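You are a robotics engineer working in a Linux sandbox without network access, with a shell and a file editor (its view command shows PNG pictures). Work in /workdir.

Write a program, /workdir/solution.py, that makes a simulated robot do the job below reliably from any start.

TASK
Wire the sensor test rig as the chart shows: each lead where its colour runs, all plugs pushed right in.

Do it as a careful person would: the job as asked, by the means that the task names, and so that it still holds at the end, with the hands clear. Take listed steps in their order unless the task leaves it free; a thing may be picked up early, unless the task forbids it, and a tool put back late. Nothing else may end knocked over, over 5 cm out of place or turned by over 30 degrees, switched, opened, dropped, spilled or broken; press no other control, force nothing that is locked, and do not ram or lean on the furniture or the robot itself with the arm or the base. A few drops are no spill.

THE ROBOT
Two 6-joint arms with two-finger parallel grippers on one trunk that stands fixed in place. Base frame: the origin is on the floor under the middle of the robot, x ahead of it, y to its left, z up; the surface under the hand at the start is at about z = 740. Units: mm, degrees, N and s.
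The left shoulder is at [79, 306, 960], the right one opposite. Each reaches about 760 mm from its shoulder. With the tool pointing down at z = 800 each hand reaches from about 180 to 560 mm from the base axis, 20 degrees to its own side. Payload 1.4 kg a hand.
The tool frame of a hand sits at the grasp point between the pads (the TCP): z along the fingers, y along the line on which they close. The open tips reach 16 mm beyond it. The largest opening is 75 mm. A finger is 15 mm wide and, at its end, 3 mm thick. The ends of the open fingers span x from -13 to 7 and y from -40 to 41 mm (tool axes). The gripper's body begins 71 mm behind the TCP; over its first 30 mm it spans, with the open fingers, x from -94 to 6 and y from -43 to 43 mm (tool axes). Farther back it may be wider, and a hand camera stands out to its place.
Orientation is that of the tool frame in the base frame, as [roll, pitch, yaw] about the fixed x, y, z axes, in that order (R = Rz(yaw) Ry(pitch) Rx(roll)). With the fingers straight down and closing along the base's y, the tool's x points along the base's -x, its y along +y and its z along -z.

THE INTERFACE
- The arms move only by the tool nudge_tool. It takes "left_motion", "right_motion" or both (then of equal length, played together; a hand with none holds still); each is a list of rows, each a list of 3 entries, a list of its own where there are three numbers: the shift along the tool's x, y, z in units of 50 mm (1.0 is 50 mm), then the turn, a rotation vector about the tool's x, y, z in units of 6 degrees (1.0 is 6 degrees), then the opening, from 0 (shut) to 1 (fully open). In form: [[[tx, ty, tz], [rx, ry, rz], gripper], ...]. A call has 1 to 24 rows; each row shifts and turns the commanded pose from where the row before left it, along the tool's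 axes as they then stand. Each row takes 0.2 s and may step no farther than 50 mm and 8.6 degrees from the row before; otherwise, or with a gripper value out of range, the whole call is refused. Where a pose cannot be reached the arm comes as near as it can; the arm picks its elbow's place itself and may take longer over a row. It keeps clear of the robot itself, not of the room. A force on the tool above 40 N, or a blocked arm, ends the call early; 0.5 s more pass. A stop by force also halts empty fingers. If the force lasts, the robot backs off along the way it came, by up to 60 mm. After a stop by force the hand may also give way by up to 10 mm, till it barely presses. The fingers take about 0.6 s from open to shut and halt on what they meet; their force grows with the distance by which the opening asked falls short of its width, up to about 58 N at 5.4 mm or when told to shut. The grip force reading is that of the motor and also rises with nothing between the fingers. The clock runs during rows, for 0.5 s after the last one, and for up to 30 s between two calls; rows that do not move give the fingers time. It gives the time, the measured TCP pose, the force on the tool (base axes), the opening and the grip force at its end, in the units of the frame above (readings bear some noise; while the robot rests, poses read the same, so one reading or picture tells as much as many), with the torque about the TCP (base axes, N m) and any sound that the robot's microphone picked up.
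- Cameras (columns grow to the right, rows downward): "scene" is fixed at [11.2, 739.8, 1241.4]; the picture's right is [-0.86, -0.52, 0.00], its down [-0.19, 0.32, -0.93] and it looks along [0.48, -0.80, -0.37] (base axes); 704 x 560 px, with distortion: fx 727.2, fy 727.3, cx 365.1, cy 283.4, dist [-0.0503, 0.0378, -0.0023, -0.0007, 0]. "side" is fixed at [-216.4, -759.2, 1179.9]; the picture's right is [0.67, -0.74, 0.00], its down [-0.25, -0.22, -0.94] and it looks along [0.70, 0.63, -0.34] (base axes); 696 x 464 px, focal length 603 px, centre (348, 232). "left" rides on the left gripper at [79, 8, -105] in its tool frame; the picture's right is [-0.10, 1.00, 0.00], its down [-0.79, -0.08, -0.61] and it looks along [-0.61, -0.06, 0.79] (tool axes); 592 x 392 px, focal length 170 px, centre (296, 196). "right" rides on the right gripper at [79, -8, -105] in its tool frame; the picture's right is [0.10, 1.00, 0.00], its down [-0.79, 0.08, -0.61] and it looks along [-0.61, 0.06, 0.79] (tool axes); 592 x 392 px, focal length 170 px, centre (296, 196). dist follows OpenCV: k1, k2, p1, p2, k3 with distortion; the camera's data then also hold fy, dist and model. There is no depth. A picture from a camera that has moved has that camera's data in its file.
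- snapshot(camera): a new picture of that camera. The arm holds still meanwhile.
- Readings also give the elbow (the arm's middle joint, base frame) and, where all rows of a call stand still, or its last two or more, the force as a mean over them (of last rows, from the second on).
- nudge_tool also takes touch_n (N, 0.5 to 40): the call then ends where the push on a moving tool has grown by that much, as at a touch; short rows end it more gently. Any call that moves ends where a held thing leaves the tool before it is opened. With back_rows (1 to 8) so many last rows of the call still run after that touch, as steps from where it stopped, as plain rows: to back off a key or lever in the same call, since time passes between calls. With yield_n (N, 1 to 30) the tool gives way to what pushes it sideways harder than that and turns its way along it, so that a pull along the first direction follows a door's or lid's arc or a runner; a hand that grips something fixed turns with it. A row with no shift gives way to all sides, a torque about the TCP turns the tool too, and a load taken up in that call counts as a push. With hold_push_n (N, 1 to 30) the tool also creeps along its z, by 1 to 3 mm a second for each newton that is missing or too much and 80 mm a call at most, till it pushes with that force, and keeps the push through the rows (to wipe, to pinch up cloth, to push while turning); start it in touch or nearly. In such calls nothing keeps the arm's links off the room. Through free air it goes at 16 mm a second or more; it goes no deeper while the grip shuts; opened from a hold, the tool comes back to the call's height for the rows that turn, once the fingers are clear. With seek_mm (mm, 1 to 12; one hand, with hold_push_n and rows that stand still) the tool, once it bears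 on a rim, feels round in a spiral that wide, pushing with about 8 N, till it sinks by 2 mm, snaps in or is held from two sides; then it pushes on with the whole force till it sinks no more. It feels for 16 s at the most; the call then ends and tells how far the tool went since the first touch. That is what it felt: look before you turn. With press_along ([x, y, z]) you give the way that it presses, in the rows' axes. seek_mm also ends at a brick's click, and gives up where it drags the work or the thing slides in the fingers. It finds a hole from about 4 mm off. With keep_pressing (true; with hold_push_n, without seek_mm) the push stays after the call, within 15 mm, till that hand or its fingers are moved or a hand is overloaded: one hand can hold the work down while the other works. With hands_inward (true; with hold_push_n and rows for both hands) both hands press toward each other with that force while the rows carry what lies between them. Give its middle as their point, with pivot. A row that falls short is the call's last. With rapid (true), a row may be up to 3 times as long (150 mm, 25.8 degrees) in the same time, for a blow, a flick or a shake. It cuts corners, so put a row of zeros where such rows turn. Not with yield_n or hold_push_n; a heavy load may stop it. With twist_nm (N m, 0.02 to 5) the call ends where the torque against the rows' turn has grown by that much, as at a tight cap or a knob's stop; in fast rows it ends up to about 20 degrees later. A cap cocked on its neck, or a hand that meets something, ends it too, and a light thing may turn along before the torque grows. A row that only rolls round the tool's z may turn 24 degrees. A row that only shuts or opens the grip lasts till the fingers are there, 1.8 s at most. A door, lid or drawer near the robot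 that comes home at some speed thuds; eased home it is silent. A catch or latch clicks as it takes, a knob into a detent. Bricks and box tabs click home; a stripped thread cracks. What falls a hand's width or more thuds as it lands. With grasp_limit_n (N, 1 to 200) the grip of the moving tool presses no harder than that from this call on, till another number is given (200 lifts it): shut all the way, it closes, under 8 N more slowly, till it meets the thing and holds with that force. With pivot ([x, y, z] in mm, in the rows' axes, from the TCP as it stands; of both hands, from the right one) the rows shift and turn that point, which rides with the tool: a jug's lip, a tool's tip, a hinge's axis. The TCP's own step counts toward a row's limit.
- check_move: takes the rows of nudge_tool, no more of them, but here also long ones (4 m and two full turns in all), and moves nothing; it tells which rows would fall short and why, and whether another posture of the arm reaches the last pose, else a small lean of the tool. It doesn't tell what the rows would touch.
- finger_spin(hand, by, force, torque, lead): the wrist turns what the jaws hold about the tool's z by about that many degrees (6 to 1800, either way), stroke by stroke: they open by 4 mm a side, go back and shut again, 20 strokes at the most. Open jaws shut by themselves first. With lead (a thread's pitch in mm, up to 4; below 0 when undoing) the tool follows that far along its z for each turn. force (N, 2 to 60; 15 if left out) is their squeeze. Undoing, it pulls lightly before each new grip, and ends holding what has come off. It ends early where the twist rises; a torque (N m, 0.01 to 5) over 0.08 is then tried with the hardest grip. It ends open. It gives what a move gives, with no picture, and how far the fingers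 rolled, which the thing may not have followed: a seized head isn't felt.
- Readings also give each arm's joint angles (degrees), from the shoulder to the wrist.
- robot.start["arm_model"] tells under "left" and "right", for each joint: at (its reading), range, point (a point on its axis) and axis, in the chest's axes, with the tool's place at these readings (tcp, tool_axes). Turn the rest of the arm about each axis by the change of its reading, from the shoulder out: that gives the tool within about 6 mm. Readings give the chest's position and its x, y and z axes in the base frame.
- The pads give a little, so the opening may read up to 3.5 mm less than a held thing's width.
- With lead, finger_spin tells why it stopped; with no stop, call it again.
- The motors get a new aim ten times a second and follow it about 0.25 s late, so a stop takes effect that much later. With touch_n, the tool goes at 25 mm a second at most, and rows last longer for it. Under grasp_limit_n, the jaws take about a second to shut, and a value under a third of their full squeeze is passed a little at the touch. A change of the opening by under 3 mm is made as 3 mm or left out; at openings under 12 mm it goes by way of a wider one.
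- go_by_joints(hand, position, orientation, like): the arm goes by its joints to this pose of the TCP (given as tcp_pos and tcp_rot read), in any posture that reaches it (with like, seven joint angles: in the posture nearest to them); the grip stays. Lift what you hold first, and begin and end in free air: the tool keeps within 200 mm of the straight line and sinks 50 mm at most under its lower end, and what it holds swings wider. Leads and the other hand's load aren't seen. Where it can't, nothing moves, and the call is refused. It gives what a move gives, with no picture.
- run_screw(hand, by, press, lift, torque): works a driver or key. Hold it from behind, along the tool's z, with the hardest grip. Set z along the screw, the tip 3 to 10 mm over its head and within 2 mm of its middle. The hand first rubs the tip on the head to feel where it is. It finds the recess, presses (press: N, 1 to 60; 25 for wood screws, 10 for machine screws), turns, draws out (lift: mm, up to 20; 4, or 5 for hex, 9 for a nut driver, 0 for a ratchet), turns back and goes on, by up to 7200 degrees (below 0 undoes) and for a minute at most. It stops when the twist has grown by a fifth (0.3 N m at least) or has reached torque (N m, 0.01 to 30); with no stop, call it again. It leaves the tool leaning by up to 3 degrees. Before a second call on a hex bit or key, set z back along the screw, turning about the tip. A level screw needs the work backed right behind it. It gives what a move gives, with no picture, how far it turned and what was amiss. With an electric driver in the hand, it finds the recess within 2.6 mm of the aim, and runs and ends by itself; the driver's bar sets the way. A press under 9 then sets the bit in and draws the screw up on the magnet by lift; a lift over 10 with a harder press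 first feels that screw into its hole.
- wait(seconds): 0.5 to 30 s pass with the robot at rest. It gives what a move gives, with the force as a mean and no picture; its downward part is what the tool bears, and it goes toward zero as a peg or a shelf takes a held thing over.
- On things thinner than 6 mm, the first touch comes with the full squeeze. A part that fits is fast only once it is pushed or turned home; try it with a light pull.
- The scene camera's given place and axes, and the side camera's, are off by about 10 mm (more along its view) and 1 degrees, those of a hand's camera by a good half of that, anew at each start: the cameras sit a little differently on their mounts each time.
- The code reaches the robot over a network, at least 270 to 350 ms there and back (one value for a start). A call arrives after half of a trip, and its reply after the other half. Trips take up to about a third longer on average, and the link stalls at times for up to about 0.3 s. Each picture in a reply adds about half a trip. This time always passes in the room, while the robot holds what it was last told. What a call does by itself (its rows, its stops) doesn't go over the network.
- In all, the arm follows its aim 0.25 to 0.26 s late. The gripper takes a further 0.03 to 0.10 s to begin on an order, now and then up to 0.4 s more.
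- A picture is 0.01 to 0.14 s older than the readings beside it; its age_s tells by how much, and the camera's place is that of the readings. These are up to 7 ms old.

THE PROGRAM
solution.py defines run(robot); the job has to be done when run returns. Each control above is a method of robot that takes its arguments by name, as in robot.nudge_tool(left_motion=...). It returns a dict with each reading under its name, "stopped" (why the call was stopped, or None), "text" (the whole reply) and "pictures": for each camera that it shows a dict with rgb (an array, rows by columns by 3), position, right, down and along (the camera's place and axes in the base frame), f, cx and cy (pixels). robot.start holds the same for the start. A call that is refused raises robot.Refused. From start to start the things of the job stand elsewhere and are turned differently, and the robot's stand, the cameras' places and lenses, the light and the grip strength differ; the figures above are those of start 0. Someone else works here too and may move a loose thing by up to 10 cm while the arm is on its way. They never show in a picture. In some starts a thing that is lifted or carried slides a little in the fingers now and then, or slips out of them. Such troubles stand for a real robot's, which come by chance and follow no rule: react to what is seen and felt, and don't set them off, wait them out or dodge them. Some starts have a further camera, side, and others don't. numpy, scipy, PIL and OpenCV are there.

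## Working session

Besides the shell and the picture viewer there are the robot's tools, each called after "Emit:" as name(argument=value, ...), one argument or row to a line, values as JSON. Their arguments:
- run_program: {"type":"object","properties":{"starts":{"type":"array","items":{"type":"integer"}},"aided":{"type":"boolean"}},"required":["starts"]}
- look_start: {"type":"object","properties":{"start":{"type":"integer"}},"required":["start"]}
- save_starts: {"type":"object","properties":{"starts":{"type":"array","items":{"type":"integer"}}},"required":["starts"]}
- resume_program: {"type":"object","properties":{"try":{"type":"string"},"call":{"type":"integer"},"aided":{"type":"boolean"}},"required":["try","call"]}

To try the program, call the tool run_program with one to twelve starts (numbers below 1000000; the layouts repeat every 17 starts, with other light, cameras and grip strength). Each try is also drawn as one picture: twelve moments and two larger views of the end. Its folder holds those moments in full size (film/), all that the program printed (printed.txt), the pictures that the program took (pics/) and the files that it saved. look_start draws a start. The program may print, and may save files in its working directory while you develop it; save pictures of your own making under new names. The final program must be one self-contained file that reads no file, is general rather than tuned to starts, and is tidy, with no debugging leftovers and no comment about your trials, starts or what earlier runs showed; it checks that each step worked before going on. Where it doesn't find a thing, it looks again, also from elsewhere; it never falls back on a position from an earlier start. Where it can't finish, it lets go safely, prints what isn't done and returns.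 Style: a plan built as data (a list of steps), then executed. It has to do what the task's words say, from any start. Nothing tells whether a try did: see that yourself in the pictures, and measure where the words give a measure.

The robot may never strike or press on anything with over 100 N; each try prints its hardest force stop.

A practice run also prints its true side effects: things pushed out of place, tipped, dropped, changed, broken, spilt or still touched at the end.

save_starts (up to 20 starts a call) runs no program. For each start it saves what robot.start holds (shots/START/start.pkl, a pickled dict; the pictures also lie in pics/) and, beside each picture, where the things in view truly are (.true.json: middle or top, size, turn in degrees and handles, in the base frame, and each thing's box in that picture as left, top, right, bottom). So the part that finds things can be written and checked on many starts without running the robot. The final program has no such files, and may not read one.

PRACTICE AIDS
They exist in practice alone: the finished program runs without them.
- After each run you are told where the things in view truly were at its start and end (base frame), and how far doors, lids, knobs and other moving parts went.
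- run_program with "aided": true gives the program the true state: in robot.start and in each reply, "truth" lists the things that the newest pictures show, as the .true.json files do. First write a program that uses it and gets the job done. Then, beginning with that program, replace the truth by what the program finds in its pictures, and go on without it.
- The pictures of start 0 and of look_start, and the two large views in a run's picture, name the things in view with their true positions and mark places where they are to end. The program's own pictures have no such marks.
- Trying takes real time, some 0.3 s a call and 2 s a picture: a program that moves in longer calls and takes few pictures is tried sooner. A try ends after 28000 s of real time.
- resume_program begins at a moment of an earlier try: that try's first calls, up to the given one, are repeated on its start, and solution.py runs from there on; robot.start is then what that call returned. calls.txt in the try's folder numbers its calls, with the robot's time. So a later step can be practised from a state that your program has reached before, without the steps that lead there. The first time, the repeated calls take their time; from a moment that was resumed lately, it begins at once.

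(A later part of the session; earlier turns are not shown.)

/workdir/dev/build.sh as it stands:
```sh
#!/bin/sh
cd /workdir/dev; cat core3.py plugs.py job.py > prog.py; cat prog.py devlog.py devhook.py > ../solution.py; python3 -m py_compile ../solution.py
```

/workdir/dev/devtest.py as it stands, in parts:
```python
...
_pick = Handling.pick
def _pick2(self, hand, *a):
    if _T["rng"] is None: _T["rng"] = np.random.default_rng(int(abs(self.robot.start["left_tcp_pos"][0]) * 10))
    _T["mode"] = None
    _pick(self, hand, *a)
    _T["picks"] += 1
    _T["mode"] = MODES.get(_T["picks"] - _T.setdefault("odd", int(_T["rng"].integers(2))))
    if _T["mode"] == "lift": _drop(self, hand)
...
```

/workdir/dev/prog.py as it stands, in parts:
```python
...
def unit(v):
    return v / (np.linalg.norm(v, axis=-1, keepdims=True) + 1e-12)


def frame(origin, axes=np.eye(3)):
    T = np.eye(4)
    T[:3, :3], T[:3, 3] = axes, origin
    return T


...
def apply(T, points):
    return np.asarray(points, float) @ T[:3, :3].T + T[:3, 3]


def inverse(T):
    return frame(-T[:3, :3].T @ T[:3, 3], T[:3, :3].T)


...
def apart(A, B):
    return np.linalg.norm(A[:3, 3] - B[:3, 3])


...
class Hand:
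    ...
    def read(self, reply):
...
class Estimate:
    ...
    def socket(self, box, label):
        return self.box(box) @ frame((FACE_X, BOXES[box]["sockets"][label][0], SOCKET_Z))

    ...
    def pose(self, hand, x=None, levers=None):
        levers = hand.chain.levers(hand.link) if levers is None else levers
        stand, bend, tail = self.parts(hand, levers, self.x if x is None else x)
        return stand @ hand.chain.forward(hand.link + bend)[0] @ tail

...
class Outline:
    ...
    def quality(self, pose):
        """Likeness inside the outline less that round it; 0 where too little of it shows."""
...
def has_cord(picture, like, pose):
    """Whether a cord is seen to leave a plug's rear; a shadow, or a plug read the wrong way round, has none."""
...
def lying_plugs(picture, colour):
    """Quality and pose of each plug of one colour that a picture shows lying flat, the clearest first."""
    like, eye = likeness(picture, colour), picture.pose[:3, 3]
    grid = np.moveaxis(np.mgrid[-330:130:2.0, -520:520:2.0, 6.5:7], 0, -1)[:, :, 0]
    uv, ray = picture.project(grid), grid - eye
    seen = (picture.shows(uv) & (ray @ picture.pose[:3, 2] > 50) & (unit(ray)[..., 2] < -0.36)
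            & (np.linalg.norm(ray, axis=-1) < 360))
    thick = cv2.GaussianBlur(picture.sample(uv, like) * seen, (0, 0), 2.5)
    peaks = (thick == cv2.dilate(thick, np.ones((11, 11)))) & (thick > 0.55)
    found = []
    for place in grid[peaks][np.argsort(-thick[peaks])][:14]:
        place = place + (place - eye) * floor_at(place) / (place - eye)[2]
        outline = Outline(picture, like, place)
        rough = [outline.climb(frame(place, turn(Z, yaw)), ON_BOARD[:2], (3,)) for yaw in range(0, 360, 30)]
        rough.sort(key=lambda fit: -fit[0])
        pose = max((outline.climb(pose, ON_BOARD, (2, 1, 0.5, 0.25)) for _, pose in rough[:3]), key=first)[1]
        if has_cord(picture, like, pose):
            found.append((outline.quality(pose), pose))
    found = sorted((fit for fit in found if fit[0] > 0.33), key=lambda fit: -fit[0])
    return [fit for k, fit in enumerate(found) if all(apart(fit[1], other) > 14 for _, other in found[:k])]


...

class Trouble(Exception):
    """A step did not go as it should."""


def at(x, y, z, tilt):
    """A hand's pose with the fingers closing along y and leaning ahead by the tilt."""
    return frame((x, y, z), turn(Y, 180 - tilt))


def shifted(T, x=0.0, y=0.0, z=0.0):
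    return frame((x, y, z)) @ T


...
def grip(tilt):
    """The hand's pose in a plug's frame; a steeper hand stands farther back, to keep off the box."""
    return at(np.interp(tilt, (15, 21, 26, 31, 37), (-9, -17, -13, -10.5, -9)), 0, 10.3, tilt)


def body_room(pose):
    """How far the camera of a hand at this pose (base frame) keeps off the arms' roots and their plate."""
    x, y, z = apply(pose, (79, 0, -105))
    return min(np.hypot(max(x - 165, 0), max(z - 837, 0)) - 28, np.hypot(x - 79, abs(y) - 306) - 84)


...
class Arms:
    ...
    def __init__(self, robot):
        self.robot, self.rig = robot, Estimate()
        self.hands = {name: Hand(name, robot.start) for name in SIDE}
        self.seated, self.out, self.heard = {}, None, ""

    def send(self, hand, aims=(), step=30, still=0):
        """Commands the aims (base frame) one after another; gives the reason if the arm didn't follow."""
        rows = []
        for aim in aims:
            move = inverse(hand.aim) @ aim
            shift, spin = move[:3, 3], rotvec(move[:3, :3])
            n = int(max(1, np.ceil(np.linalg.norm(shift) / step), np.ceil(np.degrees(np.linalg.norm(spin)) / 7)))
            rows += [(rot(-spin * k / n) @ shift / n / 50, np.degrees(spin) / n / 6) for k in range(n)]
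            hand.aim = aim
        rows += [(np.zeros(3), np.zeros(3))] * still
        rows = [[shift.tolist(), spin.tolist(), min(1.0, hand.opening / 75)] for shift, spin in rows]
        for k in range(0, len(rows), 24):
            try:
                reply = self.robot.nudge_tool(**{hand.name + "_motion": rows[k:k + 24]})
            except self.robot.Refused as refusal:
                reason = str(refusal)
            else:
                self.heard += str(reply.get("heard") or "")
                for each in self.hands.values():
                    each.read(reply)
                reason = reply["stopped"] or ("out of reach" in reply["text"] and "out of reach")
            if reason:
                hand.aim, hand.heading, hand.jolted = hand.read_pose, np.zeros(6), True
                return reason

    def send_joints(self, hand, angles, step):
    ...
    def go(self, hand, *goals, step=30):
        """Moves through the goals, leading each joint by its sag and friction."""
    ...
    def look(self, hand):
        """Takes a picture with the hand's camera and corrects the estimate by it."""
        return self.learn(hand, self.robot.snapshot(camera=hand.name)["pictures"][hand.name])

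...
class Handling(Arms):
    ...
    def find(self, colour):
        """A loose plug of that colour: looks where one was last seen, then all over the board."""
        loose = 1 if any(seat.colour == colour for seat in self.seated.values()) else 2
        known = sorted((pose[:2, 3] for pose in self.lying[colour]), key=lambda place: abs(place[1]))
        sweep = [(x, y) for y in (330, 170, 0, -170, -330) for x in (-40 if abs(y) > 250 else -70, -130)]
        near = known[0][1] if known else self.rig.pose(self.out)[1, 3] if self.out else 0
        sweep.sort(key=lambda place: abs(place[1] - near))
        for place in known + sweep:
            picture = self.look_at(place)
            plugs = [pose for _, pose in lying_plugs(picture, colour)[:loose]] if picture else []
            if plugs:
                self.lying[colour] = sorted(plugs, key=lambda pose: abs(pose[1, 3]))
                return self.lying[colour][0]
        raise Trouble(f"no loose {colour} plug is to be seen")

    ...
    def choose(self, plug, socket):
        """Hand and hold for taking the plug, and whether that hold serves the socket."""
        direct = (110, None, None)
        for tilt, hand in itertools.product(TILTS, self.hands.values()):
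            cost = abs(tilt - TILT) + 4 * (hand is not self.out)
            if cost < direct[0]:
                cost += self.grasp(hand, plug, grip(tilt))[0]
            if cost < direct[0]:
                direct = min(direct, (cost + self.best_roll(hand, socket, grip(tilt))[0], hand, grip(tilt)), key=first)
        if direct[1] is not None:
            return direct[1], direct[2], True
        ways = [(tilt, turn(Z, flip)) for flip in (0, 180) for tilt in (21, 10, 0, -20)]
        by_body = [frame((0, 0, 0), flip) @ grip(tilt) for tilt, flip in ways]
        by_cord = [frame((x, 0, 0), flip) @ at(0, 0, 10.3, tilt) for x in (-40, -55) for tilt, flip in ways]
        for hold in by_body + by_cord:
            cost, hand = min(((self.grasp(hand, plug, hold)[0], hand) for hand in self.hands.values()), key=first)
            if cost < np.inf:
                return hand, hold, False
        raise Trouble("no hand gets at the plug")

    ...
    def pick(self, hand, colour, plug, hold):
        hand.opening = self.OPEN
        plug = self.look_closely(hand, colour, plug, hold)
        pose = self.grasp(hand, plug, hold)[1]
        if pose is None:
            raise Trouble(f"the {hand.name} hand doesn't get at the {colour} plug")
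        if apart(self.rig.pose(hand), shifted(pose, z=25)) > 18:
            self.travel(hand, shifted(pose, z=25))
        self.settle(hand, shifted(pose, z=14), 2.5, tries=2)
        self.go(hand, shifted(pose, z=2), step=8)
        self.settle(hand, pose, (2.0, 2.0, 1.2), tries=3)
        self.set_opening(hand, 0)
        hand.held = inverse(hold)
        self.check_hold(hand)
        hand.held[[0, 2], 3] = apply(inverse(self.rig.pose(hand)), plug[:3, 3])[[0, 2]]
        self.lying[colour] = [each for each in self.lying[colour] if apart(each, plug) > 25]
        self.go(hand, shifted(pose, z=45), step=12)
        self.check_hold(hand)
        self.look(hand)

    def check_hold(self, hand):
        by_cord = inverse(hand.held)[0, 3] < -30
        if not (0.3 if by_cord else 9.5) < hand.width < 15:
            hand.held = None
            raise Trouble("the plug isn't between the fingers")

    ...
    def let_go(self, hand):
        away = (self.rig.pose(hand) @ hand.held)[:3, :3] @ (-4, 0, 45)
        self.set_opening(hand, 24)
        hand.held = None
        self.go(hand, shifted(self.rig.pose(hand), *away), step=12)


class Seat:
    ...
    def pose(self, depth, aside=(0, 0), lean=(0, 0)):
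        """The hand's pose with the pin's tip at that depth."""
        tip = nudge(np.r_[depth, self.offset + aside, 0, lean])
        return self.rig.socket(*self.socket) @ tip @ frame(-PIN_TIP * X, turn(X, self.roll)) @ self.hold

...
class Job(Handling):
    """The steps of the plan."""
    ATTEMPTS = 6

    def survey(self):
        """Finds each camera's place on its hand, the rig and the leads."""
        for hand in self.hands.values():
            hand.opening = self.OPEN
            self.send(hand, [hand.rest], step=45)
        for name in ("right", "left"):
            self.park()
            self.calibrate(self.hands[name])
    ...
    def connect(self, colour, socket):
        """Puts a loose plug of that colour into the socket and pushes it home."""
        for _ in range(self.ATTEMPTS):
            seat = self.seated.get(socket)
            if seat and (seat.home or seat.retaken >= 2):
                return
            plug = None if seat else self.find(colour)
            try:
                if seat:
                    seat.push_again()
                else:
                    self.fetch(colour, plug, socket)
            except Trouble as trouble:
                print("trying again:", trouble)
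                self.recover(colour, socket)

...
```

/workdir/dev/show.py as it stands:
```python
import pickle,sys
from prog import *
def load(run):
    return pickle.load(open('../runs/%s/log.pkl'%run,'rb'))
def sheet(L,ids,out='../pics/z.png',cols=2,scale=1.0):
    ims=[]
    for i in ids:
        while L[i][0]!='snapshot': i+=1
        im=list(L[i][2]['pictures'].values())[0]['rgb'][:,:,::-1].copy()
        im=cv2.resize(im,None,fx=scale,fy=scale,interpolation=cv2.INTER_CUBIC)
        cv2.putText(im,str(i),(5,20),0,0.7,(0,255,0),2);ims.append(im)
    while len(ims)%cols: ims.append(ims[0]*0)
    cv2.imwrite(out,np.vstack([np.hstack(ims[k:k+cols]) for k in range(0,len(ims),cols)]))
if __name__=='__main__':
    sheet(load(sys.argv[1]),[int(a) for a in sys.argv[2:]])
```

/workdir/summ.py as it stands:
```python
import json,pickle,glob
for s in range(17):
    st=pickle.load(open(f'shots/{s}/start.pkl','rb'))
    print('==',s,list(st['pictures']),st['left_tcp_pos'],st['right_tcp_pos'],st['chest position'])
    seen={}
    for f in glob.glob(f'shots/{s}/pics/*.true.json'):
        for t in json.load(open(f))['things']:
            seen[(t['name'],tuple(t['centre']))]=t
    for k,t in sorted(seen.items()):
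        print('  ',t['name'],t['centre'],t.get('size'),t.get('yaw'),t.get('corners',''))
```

```bash
cd /workdir/dev; python3 summ.py 017 | cut -c1-700 | grep -v "isn't between" ; cat trk.py | head -20
```

```text
== 2 L2 | L31 DROP | L21cord LAY | L31 DROP | L31 f10 | L31 DROP | L31 f12r-12 | R31 DROP | R31 f10 | L21cord DROP | L31 lost#178 | R21 | R31 | R31 | R31 lost#229 lost#231 lost#233 lost#235 lost#257 lost#259 lost#261 lost#263 | L31 lost#290 f11 | L31 DROP | L21cord lost#336 LAY lost#338 lost#345 lost#347 | L21 lost#349 lost#351 lost#353 lost#355 lost#359 lost#361 | L-20relay lost#363 lost#365 lost#371 | L-20relay lost#375 lost#377 lost#383 | R-21relay lost#385 lost#391 lost#393 lost#395 lost#399 lost#401 lost#403 lost#410 lost#418 lost#428 p22 p25 NO RETAKEN lost#442 p22 p25 NO RETAKEN lost#455 lost#457 lost#459 lost#461 | R37 lost#463 lost#465 lost#473 lost#475 lost#477 lost#479 lost#482 LA
      #23 nudge_tool {} stopped: None | heard: thud
      #36 SLID [-0.5 0.8 -4.5] yaw 110.0 tilt 81
      #38 SLID [0.1 -1.4 -4.9] yaw 97.0 tilt 73
      #40 SLID [0.9 -1.2 -5.4] yaw 92.0 tilt 81
== 3 L3 | L31 f9 | L31 DROP | L31 f11r-6 | R31 DROP | R31 f10 | R31 DROP | R31 f15 NO p22 p25 RETAKEN | R31 DROP | R21 f8 | R37 DROP | R37 f9r35 NO p22 RETAKEN | L31 DROP | L31 f9 | L21 | L21cord LAY lost#309 LAY lost#315 LAY lost#321 lost#327 lost#328 | R31 lost#332 lost#334 lost#336 lost#342 | R31 lost#346 | R31 | R31 lost#377 lost#379 lost#381 lost#383 lost#385 lost#387 lost#391 lost#393 lost#402 lost#410 lost#417 lost#422 lost#427 lost#432 lost#437 lost#447 lost#453 lost#458 | L21cord lost#460 lost#465 lost#467 lost#469 lost#473 | L31 | L31 lost#483 lost#485 | L31 lost#487 lost#489 lost#491 lost#493 lost#497 | L31 lost#499 lost#501 lost#503 lost#505 lost#517 | L31 lost#519 lost#521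 lost#
      #46 nudge_tool {} stopped: None | heard: thud
      #130 SLID [-3.7 1.1 0.9] yaw 113.0 tilt 84
      #132 SLID [-3.9 0.2 1.0] yaw 91.0 tilt 86
      #135 SLID [-4.6 0.9 1.2] yaw 91.0 tilt 85
== 4 L4 | L31 DROP | L31 f8 | L37 DROP | L37 f11r-35 | R31 DROP | R31 f10 | R31 DROP | R37 f11 NO RETAKEN | R31 DROP | R31 f11 | R31 DROP | L26 f8 | L31 f9 | L31 f10  gaps 5 -0 -0 1 1 0.5 1 0.5 0.5
      #130 SLID [6.5 0.8 0.2] yaw 91.0 tilt 89
      #214 SLID [6.6 0.4 0.4] yaw 91.0 tilt 89
== 5 L5 | L21 f11 | L21 DROP | R26 f9 | R26 DROP | R21 f8 | R21 DROP | R26 f9 | R21 DROP | L-21relay lost#190 lost#192 lost#194 lost#197 | L21 | L-21relay LAY | R21 DROP | R26 f12 NO | L21 lost#278 DROP | L21 f2 NO f9 | R10cord | R21cord | R21cord | R21cord | R21cord | R21cord p22 p25 NO RETAKEN p22 p25 NO RETAKEN RETAKEN | R21cord | R10cord | R21cord LAY LAY | R21relay LAY | R21relay LAY | R21relay LAY  gaps 1 6 8.5 2 6 1.5 1.5 6 2.5 inf 0.5 0.5 inf -0 1 inf inf 1 inf inf 4.5 2 2 4.5 inf 1 1 inf 0.5 1 inf inf 1.5
      !!! connect no loose yellow plug is to be seen
      TROUBLE #146 connect failed: no loose yellow plug is to be seen
      TROUBLE #194 trying again: the blue plug isn't where it was
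== 7 L7 | L21 DROP | R21 f10 | R21 DROP | R21 f12 | R21 DROP | R21cord LAY | R21 DROP | R21cord LAY | R26 DROP | R26 f10 NO | R10relay LAY | R10relay LAY | R21cord LAY | R21 f22 NO | R21cord LAY LAY LAY | R21 f2 NO f10 | R26 f10 | L21 f11 | L21 lost#413 f13 | R26 f2 NO f8 NO p21.5 RETAKEN | R26 | R26 | R26 | R26 | R26 | R26  gaps inf -0 0.5 1.5 2 -0 inf 0.5 0.5 inf 1 -1 inf 1 inf 5.5 0.5 0.5 -0
      #135 SLID [-16.0 0.1 17.4] yaw 87.0 tilt 108
      #137 SLID [-15.4 0.1 16.9] yaw 85.0 tilt 100
      #139 SLID [-13.5 1.0 16.5] yaw 134.0 tilt 109
== 8 L8 | L31 DROP | L31 f9 | L37 DROP | L37 f13r-35 | R31 DROP | R21cord LAY | R31 DROP | R37 f12 NO p22 p25 RETAKEN | R31 DROP | R31 f11 | R31 DROP | R37 f9 NO RETAKEN | R31 f12r12 | L31 f10 | L31 f10r-6  gaps 9 2.5 inf 0.5 1 1 1 1.5 0.5 1 1 1 0.5
      #148 SLID [-5.1 -0.6 1.9] yaw 112.0 tilt 83
      #150 SLID [-4.3 -0.2 2.0] yaw 91.0 tilt 83
      #153 SLID [-3.7 -0.6 2.2] yaw 90.0 tilt 83
import sys
from show import *
np.set_printoptions(suppress=True,precision=1,linewidth=200)
L=load(sys.argv[1]);last={}
for i,(n,kw,r) in enumerate(L):
    if n not in('snapshot','start'): continue
    for t in r.get('truth') or []:
        for k,b in enumerate(list(BOXES)+['board']):
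            if t['name'].endswith(b):
                v=np.r_[t['centre'],t['yaw']]
                if b not in last or np.abs(v-last[b]).max()>2.5:
                    e=''
                    if 'x' in kw and k<3: x=kw['x'];e=np.r_[apply(frame(x[:3],turn(Z,x[3])),(x[4+3*k],BOXES[b]['y']+x[5+3*k],0))[:2],x[3]+x[6+3*k]]
                    print(i,r.get('clock'),b,v,'est',e);last[b]=v
```

```bash
cd /workdir/dev; for s in 2 3 5; do echo == $s; python3 trk.py 017_start$s | sed -n '5,8p'; done; cd ../runs; echo; sed -n '/^#157 /,/^#192 /p' 017_start2/notes.txt | grep -v SEEK | cut -c1-190 | head -48
```

```text
== 2
173 None cradle [ 370. -120.  801.  -83.] est [ 488.1 -178.2    7.1]
229 None cradle [ 445. -312.  828.  -73.] est [ 530.  -291.8    0.2]
229 None supply [442. 116. 793. -71.] est [449.8 125.9  -1.2]
231 None cradle [ 441. -300.  822.  -73.] est [ 530.  -291.8    0.2]
== 3
307 None supply [424. 151. 804. -83.] est [508.3 187.2   0.4]
309 None supply [427. 151. 801. -83.] est [508.3 187.2   0.4]
332 None cradle [ 460.  -92.  800. -136.] est [ 509.3 -102.7    0. ]
342 None supply [424. 153. 800. -87.] est [508.  187.2   0.3]
== 5
449 None cradle [ 415. -167.  800.  -89.] est [ 414.8 -163.4    2.2]
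528 None supply [367.  96. 816. -75.] est [404.4 125.6   2.3]
530 None supply [316.  76. 793. -63.] est [404.5 125.8   2.2]
535 None supply [324.  80. 801. -62.] est [404.5 125.5   2.2]

#157   go left 1 [-155.8 -95.9 71.1] err [-1.0 6.6 -5.7] 2.3 F [2.9 -6.2 -1.1] w 29.0 
#158 look left  0.77 107 [-0.3 -0.0 -0.1] [0.0 -0.2 0.1] 
     plugs yellow [('0.55', '[-88.6 -96.9]', 28)]
#159   go left 1 [-122.7 -118.3 49.1] err [1.3 -2.6 7.3] 1.4 F [-5.5 10.7 0.1] w 29.0 
#160   go left 1 [-121.3 -119.5 33.7] err [2.6 -3.8 2.9] 0.9 F [-4.9 11.4 1.1] w 29.0 
#161   go left 1 [-124.6 -114.5 26.3] err [-0.6 1.2 -4.5] 0.3 F [0.4 -1.4 -0.6] w 29.0 
#162   go left 1 [-124.4 -115.7 23.3] err [-0.5 0.0 4.5] 0.2 F [0.1 0.1 1.9] w 29.0 
#163   go left 1 [-123.7 -116.4 21.6] err [0.2 -0.7 4.8] 0.4 F [-2.1 3.2 2.9] w 29.0 
#164   go left 1 [-122.2 -117.4 18.0] err [1.7 -1.7 1.2] 0.1 F [-5.0 7.3 3.3] w 29.0 
#166   go left 1 [-123.2 -115.7 29.2] err [0.7 -0.0 -32.6] 0.7 F [2.0 -1.2 -7.2] w 1.4 BIG
#167 look left  0.77 105 [1.2 -0.2 -0.1] [-0.4 0.4 0.1] nose None true-held [10.1 0.4 -10.2] yaw 96.0 tilt 87 SLID
#167 picked [-39.2 0.0 11.5]
#168   go left 2 [-137.2 -67.8 145.7] err [-9.3 -11.4 -4.3] 2.0 F [5.0 -11.8 -6.2] w 1.4 
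   #169 nudge_tool {} stopped: None | left hand out of reach, approached as far as the arm can: row 1 (row 1: the arm can't take that pose from this posture; short by 0.0 mm and 3.0 degrees)
#169 DROPPED at [-136.1 -74.8 144.1]
TROUBLE #169 trying again: test drop
TROUBLE #169 trying again: the plug isn't between the fingers
#171   go left 1 [-133.9 -54.3 172.0] err [2.3 20.5 23.0] 0.4 F [2.2 -6.2 -0.8] w 29.4 BIG
#172   go left 1 [-106.6 -37.8 122.5] err [8.4 -37.8 37.5] 8.5 F [-2.3 -2.0 8.6] w 29.5 BIG
#173 look left  0.59 123 [-3.2 4.8 -1.4] [0.5 0.2 0.0] 
     plugs yellow [('0.74', '[-104.4 -26.6]', -36), ('0.54', '[-106.0 -70.5]', -2), ('0.49', '[-37.8 -72.5]', -8), ('0.43', '[-57.5 -70.8]', -4)]
#173 FIND yellow [('[-104.4 -26.6]', -36)] true [('[-59.4 -41.9 9.0]', 79.0, 84), ('[-63.7 -88.9 114.0]', 90.0, 6)]
#173 CHOOSE left tilt 31 True cpu 0.0
   #174 nudge_tool {} stopped: stopped in row 6 (left hand): the force on the tool passed its limit at 49 N (the readings are from after the stop); the commanded pose is now the measured one
TROUBLE #174 trying again: the left hand didn't get there: stopped in row 6 (left hand): the force on the tool passed its limit at 49 N (the readings are from after the stop); the commanded 
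#176   go left 1 [-106.5 -27.3 117.5] err [0.0 0.2 -2.9] 0.2 F [-0.4 1.0 1.2] w 29.3 
#177   go left 1 [-119.0 -31.5 115.7] err [30.4 -4.9 30.7] 7.7 F [-0.7 6.7 12.3] w 29.0 BIG
#178 look left lost 0.06 9 [0.3 -0.5 0.3] [-0.0 -0.1 -0.0] 
     plugs yellow [('0.88', '[-175.5 -18.0]', 175), ('0.68', '[-97.8 -29.5]', 166), ('0.55', '[-128.5 -25.2]', -11)]
#178 FIND yellow [('[-175.5 -18.0]', 175)] true [('[-58.7 -39.8 8.0]', 156.0, 83), ('[-65.0 -90.9 114.0]', 76.0, 2)]
#178 CHOOSE right tilt 21 True cpu 0.4
#179   go left 1 [-128.2 -30.0 128.1] err [-28.2 2.0 -31.9] 7.2 F [-3.1 2.6 0.2] w 29.3 BIG
   #181 nudge_tool {} stopped: stopped in row 21 (right hand): the force on the tool passed its limit at 40 N (the readings are from after the stop); the commanded pose is now the measured o
TROUBLE #181 trying again: the right hand didn't get there: stopped in row 21 (right hand): the force on the tool passed its limit at 40 N (the readings are from after the stop); the command
#183   go right 1 [-175.1 -104.3 72.8] err [-0.2 -0.1 -2.5] 0.0 F [-0.2 -0.7 -3.0] w 29.0 
#184   go right 1 [-222.5 -18.1 86.5] err [-2.0 -0.1 1.5] 0.2 F [-0.8 -4.6 0.2] w 29.0 
#185 look right  0.51 86 [0.3 0.7 -0.6] [-0.0 0.3 0.0] 
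#186   go right 1 [-115.0 -2.0 81.2] err [0.0 -2.0 -3.8] 0.4 F [-4.9 -5.4 0.1] w 29.0 
#187 look right  0.52 70 [0.5 -0.6 0.1] [-0.1 -0.1 -0.1] 
     plugs yellow [('0.80', '[-101.5 -27.1]', -23)]
#187 FIND yellow [('[-101.5 -27.1]', -23)] true [('[-56.6 -43.8 8.0]', 164.0, 83), ('[-65.0 -91.0 114.0]', 74.0, 1)]
#187 CHOOSE right tilt 31 True cpu 0.0
#188   go right 1 [-110.1 -12.1 55.5] err [4.7 9.4 7.7] 1.7 F [1.9 0.4 3.0] w 28.9 
#189 look right  0.56 83 [0.0 2.2 0.1] [0.3 -0.2 0.1] 
     plugs yellow [('0.70', '[-100.9 -25.4]', -18)]
#190   go right 1 [-111.8 -11.4 49.7] err [-1.0 10.8 7.9] 1.6 F [-4.8 8.3 9.8] w 28.8 
#191   go right 1 [-110.4 -11.4 47.0] err [0.4 10.8 16.2] 2.4 F [-11.5 5.2 18.8] w 28.8 
#192   go right 1 [-104.5 -9.5 45.8] err [6.4 12.7 15.0] 3.4 F [-14.6 4.5 22.7] w 28.6 
```

```bash
cd /workdir/runs; sed -n '/^#288 /,/^#307 /p' 017_start3/notes.txt | grep -v SEEK | cut -c1-170 | head -30; echo; grep -E "DROPPED|FIND|CHOOSE|TROUBLE|SPOT|FEEL|HOME|NOSNAP|BIG|stopped" 017_start5/notes.txt | sed -n '14,62p' | cut -c1-170
```

```text
#288 look left  0.79 64 [0.3 -0.2 0.5] [-0.1 -0.1 0.0] 
     plugs red [('0.67', '[-76.8 100.1]', -30)]
#288 FIND red [('[-76.8 100.1]', -30)] true [('[-79.6 98.2 10.0]', 68.0, 73)]
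#288 CHOOSE left tilt 21 cord cpu 1.6
#289   go left 1 [-118.9 117.0 50.0] err [-1.1 1.2 2.2] 0.7 F [-4.7 1.0 0.3] w 28.9 
#290 look left  0.76 46 [1.3 -0.6 0.4] [0.6 0.0 0.0] 
     plugs red [('0.37', '[-88.5 98.2]', 0)]
#291   go left 1 [-141.7 131.6 76.0] err [3.0 0.3 -0.8] 0.3 F [6.0 -3.7 -1.5] w 28.9 
#292 look left  0.86 62 [-0.3 -0.2 -0.2] [-0.0 -0.0 0.1] 
     plugs red [('0.37', '[-128.0 105.5]', -12)]
#293   go left 1 [-123.9 158.8 78.1] err [-1.1 -0.3 1.3] 0.2 F [-4.5 0.6 1.1] w 28.9 
#294 look left  0.81 58 [0.0 0.2 0.3] [-0.0 -0.0 0.1] 
#295   go left 1 [-154.5 97.9 78.2] err [3.3 -0.6 1.4] 0.4 F [6.2 -2.3 -1.3] w 28.9 
#296 look left  0.85 82 [-0.1 -0.9 -0.6] [0.0 -0.0 -0.2] 
     plugs red [('0.52', '[-125.0 110.0]', -10)]
#297   go left 1 [-132.3 98.3 42.1] err [-3.8 0.1 0.3] 0.6 F [-3.6 2.1 1.3] w 28.9 
#298   go left 1 [-127.6 98.2 31.4] err [0.9 -0.1 0.6] 0.3 F [-2.3 1.2 2.5] w 28.9 
#299   go left 1 [-126.0 97.5 23.2] err [2.5 -0.7 4.4] 0.7 F [-1.7 0.6 6.4] w 29.0 
#300   go left 1 [-126.0 97.4 22.1] err [2.5 -0.9 5.3] 0.8 F [-0.9 1.9 9.2] w 29.0 
#301   go left 1 [-126.0 97.5 20.9] err [2.5 -0.7 4.1] 0.8 F [-1.7 0.9 11.6] w 29.0 
#302   go left 1 [-126.3 97.6 20.3] err [2.2 -0.7 3.5] 0.7 F [-3.7 0.5 14.3] w 29.0 
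#304   go left 1 [-126.2 98.9 36.3] err [2.3 0.6 -25.5] 0.9 F [4.5 1.7 -8.1] w 1.6 BIG
#305 look left  0.78 65 [0.4 2.0 0.3] [0.0 -0.2 0.1] nose None true-held [12.5 -5.6 -14.8] yaw 75.0 tilt 84 SLID
#305 picked [-38.2 0.0 13.3]
#306   go left 3 [-133.2 47.8 148.1] err [1.8 28.5 8.1] 4.7 F [3.4 7.7 2.2] w 1.7 BIG
#307 look left  0.56 45 [1.2 0.9 0.1] [0.3 -0.1 0.2] nose None

#79 FIND yellow [('[15.2 -255.2]', -1), ('[15.2 -294.2]', 0)] true [('[16.5 -254.9 6.0]', 91.0, 90), ('[16.6 -294.9 6.0]', 91.0, 90)]
#79 CHOOSE right tilt 26 True cpu 0.5
#88 DROPPED at [-1.4 -254.8 58.5]
TROUBLE #88 trying again: test drop
TROUBLE #88 trying again: the plug isn't between the fingers
#92 FIND yellow [('[15.5 -252.2]', 3), ('[15.2 -294.8]', 0)] true [('[16.2 -253.0 6.0]', 91.0, 90), ('[16.2 -295.0 6.0]', 91.0, 90)]
#92 CHOOSE right tilt 21 True cpu 0.5
#108 FEEL ('cradle', '+3V') [8.3 0.6 0.8] [0.5 -0.2 0.1] F [-13.1 -2.9 -0.9] w 11.8 elbow 130 roll 0
#109 HOME ('cradle', '+3V') clock 186.4
#113 FIND yellow [('[15.0 -295.0]', -1)] true [('[16.3 -295.0 6.0]', 91.0, 90)]
#113 CHOOSE right tilt 21 True cpu 0.4
#122 DROPPED at [-119.7 -144.2 84.3]
TROUBLE #122 trying again: test drop
TROUBLE #122 trying again: the plug isn't between the fingers
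TROUBLE #146 connect failed: no loose yellow plug is to be seen
#150 FIND blue [('[15.2 -334.8]', 0), ('[15.2 -374.2]', 1)] true [('[17.2 -335.1 6.0]', 91.0, 90), ('[17.3 -375.1 6.0]', 91.0, 90)]
#150 CHOOSE right tilt 26 True cpu 0.3
#166 FEEL ('cradle', 'WAKE') [8.8 0.5 1.3] [0.4 -0.4 0.2] F [-11.7 -3.0 -2.2] w 11.8 elbow 144 roll 0
#167 HOME ('cradle', 'WAKE') clock 274.5
#171 FIND blue [('[15.5 -374.0]', 1)] true [('[15.7 -375.2 6.0]', 91.0, 90)]
#171 CHOOSE right tilt 21 True cpu 0.4
#182 DROPPED at [-112.7 187.1 88.3]
TROUBLE #182 trying again: test drop
TROUBLE #182 trying again: the plug isn't between the fingers
#188 FIND blue [('[-99.5 175.8]', 71)] true [('[-104.4 178.4 12.0]', 167.0, 77)]
#188 CHOOSE left tilt -21 False cpu 1.0
TROUBLE #194 trying again: the blue plug isn't where it was
#197 FIND blue [('[-123.8 157.9]', 66)] true [('[-104.4 178.4 12.0]', 167.0, 77)]
#197 CHOOSE left tilt 21 True cpu 0.4
TROUBLE #202 trying again: the blue plug isn't where it was
#206 FIND blue [('[-98.0 175.0]', 76)] true [('[-101.7 179.9 12.0]', 167.0, 77)]
#206 CHOOSE left tilt -21 False cpu 0.8
#220 SPOT ('[-130.0 168.0 6.5]', 60) cpu 0.9
#228 FIND blue [('[-122.5 167.8]', 88)] true [('[-118.4 172.0 7.0]', 176.0, 88)]
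#228 CHOOSE right tilt 21 True cpu 0.5
#242 DROPPED at [-117.5 162.2 63.6]
TROUBLE #242 trying again: test drop
TROUBLE #242 trying again: the plug isn't between the fingers
#248 FIND blue [('[-112.8 157.2]', 97)] true [('[-113.7 162.9 11.0]', -179.0, 77)]
#248 CHOOSE right tilt 26 True cpu 0.6
#260   go right 1 [-130.6 145.1 40.6] err [-12.7 -3.7 -23.1] 3.2 F [-1.8 -4.2 -3.0] w 11.8 BIG
#269 FEEL ('supply', 'WAKE') [12.2 -0.0 1.7] [-0.1 -0.8 -0.2] F [-14.3 -9.9 0.9] w 11.8 elbow 51 roll 0
#270 NOSNAP ('supply', 'WAKE') clock 478.5
#276 FIND red [('[15.2 334.8]', 0), ('[15.2 374.5]', 0)] true [('[25.2 374.7 6.0]', 91.0, 90), ('[24.7 334.7 6.0]', 91.0, 90)]
#276 CHOOSE left tilt 21 True cpu 0.4
#294 DROPPED at [-104.2 106.1 38.4]
TROUBLE #294 trying again: test drop
TROUBLE #294 trying again: the plug isn't between the fingers
#298 FIND red [('[13.8 372.8]', 15)] true [('[24.3 373.8 6.0]', 105.0, 90), ('[-73.3 98.4 8.0]', 70.0, 81)]
```

```bash
cd /workdir/runs; grep -E "FIND|CHOOSE|TROUBLE" 017_start7/notes.txt | tail -7 | cut -c1-170; n=$(grep CHOOSE 017_start7/notes.txt | tail -1 | cut -d' ' -f1); sed -n "/^$n CHOOSE/,/TROUBLE/p" 017_start7/notes.txt | cut -c1-120; sed -n '/^#12[4-9] /,/^#136 /p' 017_start7/notes.txt | cut -c1-150 | head -16; cd ../dev; python3 - <<E
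from show import *
L=load('017_start7');sheet(L,[${n#\#}-0,${n#\#}+1],out='../pics/a.png');L=load('017_start5');sheet(L,[125,127],out='../pics/b.png')
cv2.imwrite('../pics/z.png',np.vstack([cv2.imread('../pics/a.png'),cv2.imread('../pics/b.png')]))
E
```

```text
#573 FIND yellow [('[-121.0 30.9]', 42)] true [('[-119.7 37.2 8.0]', 31.0, 82)]
#573 CHOOSE right tilt 26 True cpu 0.2
TROUBLE #581 trying again: the yellow plug isn't where it was
#591 FIND yellow [('[-121.3 31.3]', 44)] true [('[-119.6 37.1 8.0]', 31.0, 82)]
#591 CHOOSE right tilt 26 True cpu 0.2
TROUBLE #599 trying again: the yellow plug isn't where it was
TROUBLE #605 not done: the yellow plug isn't in meter OUT
#591 CHOOSE right tilt 26 True cpu 0.2
#592   go right 2 [-133.7 19.6 46.9] err [-0.2 0.1 -0.9] 0.5 F [1.1 1.9 -1.9] w 29.0 
#593 look right  0.73 58 [0.2 -0.6 0.9] [-0.2 0.0 -0.0] 
#594   go right 1 [-154.4 -0.8 79.3] err [1.4 1.2 2.5] 0.7 F [2.3 3.3 -0.7] w 29.0 
#595 look right  0.78 78 [-0.2 0.5 -0.5] [0.1 0.0 0.0] 
#596   go right 1 [-178.6 22.7 73.1] err [-2.0 -3.9 -3.7] 0.9 F [2.5 -1.5 0.0] w 29.0 
#597 look right  0.79 74 [-0.3 -0.0 -0.6] [0.0 0.1 0.0] 
#598   go right 1 [-126.5 -21.8 78.4] err [1.4 1.9 1.6] 0.6 F [-5.4 -0.5 0.1] w 29.0 
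#599 look right  0.75 65 [0.1 -0.3 0.7] [-0.1 -0.1 -0.0] 
TROUBLE #599 trying again: the yellow plug isn't where it was
#124 look right  0.86 124 [-0.3 -0.3 -1.0] [-0.3 -0.2 0.2] 
     plugs yellow [('0.86', '[-58.8 -172.5]', 0), ('0.63', '[14.0 -295.8]', -2)]
#125   go right 1 [-141.1 -176.2 77.2] err [3.5 1.3 -0.7] 0.5 F [5.5 0.1 -0.8] w 29.0 
#126 look right  0.81 117 [-0.5 -0.3 -0.6] [-0.0 0.2 0.1] 
     plugs yellow [('0.66', '[15.5 -295.5]', -2)]
#127   go right 1 [-142.4 -144.6 78.0] err [-1.0 -2.4 0.1] 0.4 F [4.8 -0.3 -0.2] w 29.0 
#128 look right  0.84 148 [0.2 0.3 0.2] [-0.0 -0.2 0.0] 
     plugs yellow [('0.71', '[-61.8 -178.0]', -8), ('0.65', '[15.0 -296.0]', -2)]
#129   go right 3 [-102.9 -177.5 42.1] err [-1.2 1.9 0.3] 0.4 F [-2.2 -1.0 1.7] w 29.0 
#130   go right 1 [-103.1 -180.4 30.6] err [-1.4 -1.0 -0.2] 0.2 F [1.0 0.7 1.3] w 29.0 
#131   go right 1 [-100.7 -181.2 19.9] err [1.0 -1.8 1.1] 0.3 F [0.5 -1.1 2.4] w 29.0 
#132   go right 1 [-101.6 -178.7 16.9] err [0.1 0.7 0.1] 0.3 F [-0.7 -2.1 3.2] w 29.0 
#134   go right 1 [-104.2 -178.0 60.6] err [-2.5 1.4 -1.2] 0.4 F [-0.9 1.3 -4.0] w 11.9 
#135 look right  0.86 122 [0.4 0.0 1.5] [0.2 0.0 -0.2] nose None true-held [-16.0 0.1 17.4] yaw 87.0 tilt 108 SLID
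#135 picked [-41.3 0.0 9.5]
#136   go right 3 [-132.6 -106.5 140.4] err [2.4 -0.9 0.4] 0.6 F [-0.5 0.8 2.4] w 11.9 
```

View /workdir/pics/z.png

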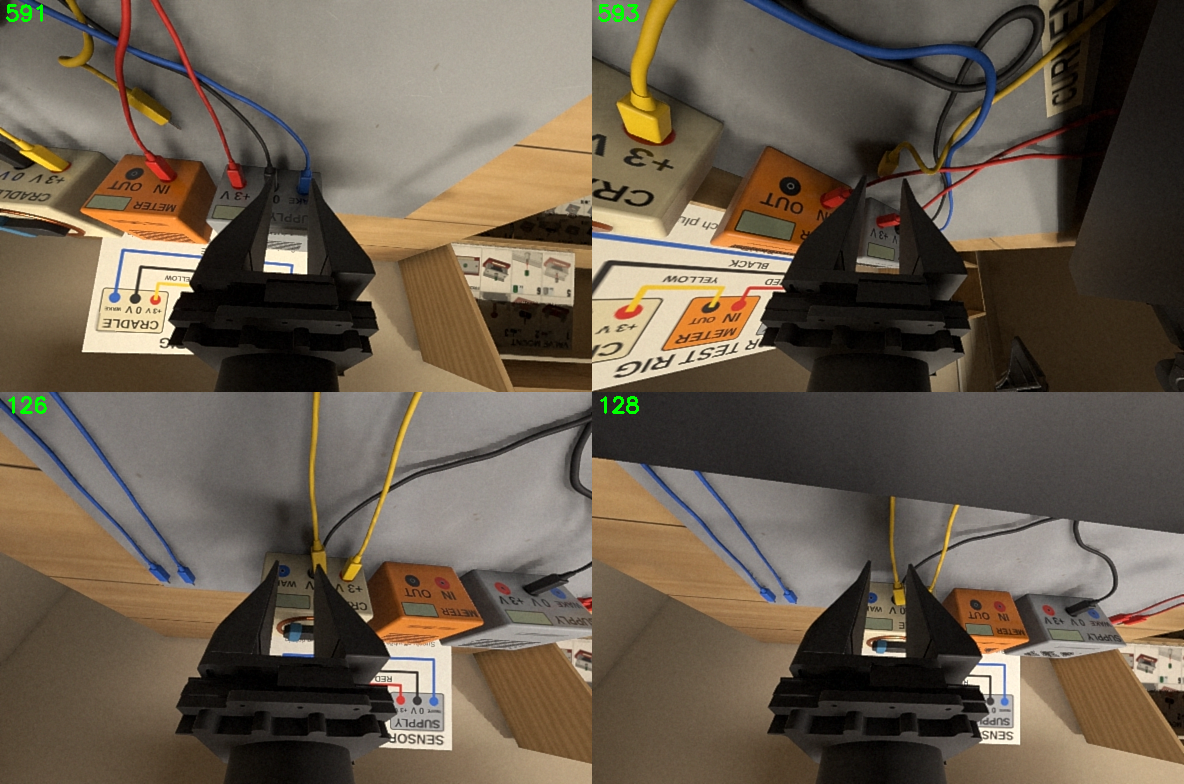

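```bash
cd /workdir/dev; python3 - <<'E'
s=open('plugs.py').read()
def rep(a,b):
    global s
    assert s.count(a)==1,a
    s=s.replace(a,b)
rep('''        if has_cord(picture, like, pose):
            found.append((outline.quality(pose), pose))
''','''        found.append((outline.quality(pose) * (1 if has_cord(picture, like, pose) else 0.55), pose))
''')
open('plugs.py','w').write(s)
s=open('job.py').read()
rep('''            plugs = [pose for _, pose in lying_plugs(picture, colour)[:loose]] if picture else []
            if plugs:
                self.lying[colour] = sorted(plugs, key=lambda pose: abs(pose[1, 3]))
                return self.lying[colour][0]
''','''            plugs = lying_plugs(picture, colour)[:loose] if picture else []
            if plugs:
                plugs.sort(key=lambda plug: abs(plug[1][1, 3]) + 1000 * (plug[0] < 0.48))
                self.lying[colour] = [pose for _, pose in plugs]
                return self.lying[colour][0]
''')
rep('''        self.go(hand, shifted(pose, z=45), step=12)
        self.check_hold(hand)
        self.look(hand)
''','''        if by_cord(hand):
            self.try_cord(hand, pose)
        self.go(hand, shifted(pose, z=45), step=12)
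        self.check_hold(hand)
        self.look(hand)

    def try_cord(self, hand, pose):
        """Makes sure that the fingers haven't caught a seated plug's cord too; else parts the two and lets go."""
        plugs = [apply(self.rig.socket(*socket), -38 * X) for socket in self.seated]
        offset = min((pose[:3, 3] - plug for plug in plugs), key=np.linalg.norm, default=100 * Y)
        if np.linalg.norm(offset) < 75:
            tug = shifted(pose, *(25 * unit(offset * (1, 1, 0)) + 35 * Z))
            self.go(hand, tug, step=8)
            if apart(self.rig.pose(hand), tug) > 16:
                self.go(hand, shifted(pose, y=28 * np.sign(offset[1]), z=5), step=8)
                self.let_go(hand)
                raise Trouble("the cord doesn't come freely")
''')
rep('''        by_cord = inverse(hand.held)[0, 3] < -30
        if not (0.3 if by_cord else 9.5) < hand.width < 15:
''','''        if not (0.3 if by_cord(hand) else 9.5) < hand.width < 15:
''')
rep('''        by_body = [frame((0, 0, 0), flip) @ grip(tilt) for tilt, flip in ways]
        by_cord = [frame((x, 0, 0), flip) @ at(0, 0, 10.3, tilt) for x in (-40, -55) for tilt, flip in ways]
        for hold in by_body + by_cord:
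''','''        on_plug = [frame((0, 0, 0), flip) @ grip(tilt) for tilt, flip in ways]
        on_cord = [frame((x, 0, 0), flip) @ at(0, 0, 10.3, tilt) for x in (-40, -55) for tilt, flip in ways]
        for hold in on_plug + on_cord:
''')
rep('''def body_room(pose):''','''def by_cord(hand):
    """Whether a hand holds its plug by the cord behind it."""
    return inverse(hand.held)[0, 3] < -30


def body_room(pose):''')
rep('''        if reason:
            raise Trouble(f"the {hand.name} hand didn't get there: {reason}")
''','''        if reason:
            self.knocks += reason != OUT_OF_REACH
            raise Trouble(f"the {hand.name} hand didn't get there: {reason}")
''')
rep('''("out of reach" in reply["text"] and "out of reach")''','''(OUT_OF_REACH in reply["text"] and OUT_OF_REACH)''')
rep('''self.seated, self.out, self.heard = {}, None, ""''','''self.seated, self.out, self.heard, self.knocks = {}, None, "", 0''')
rep('''

class Trouble(Exception):''','''

OUT_OF_REACH = "out of reach"


class Trouble(Exception):''')
rep('''    ATTEMPTS = 6
''','''    ATTEMPTS, KNOCKS = 6, 4
''')
rep('''                return
            plug = None if seat else self.find(colour)
''','''                return
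            if self.knocks >= self.KNOCKS:
                raise Trouble("the hands keep running into things")
            plug = None if seat else self.find(colour)
''')
open('job.py','w').write(s)
s=open('devtest.py').read()
s=s.replace('''    _pick(self, hand, *a)
''','''    _pick(self, hand, *a)
    if by_cord(hand): return
''')
open('devtest.py','w').write(s)
E
timeout 500 python3 mock.py 9 2>&1 | tail -3 | cut -c1-300; sh build.sh; cat devtest.py >> ../solution.py; python3 -m py_compile ../solution.py; cp prog.py prog_018.py
```

```text
9 blaL21/l-8/e117 r0/e112 blaR21/l15/e37 r0/e142 yelR21/l8/e119 r0/e140 yelR21/l0/e118 r0/e130 bluR21/l0/e114 r0/e144 bluR21/l0/e109 r0/e83 redL21/l0/e120 r0/e103 redL21/l0/e122 r0/e78 | t 298 calls 134 cpu 6 []
```

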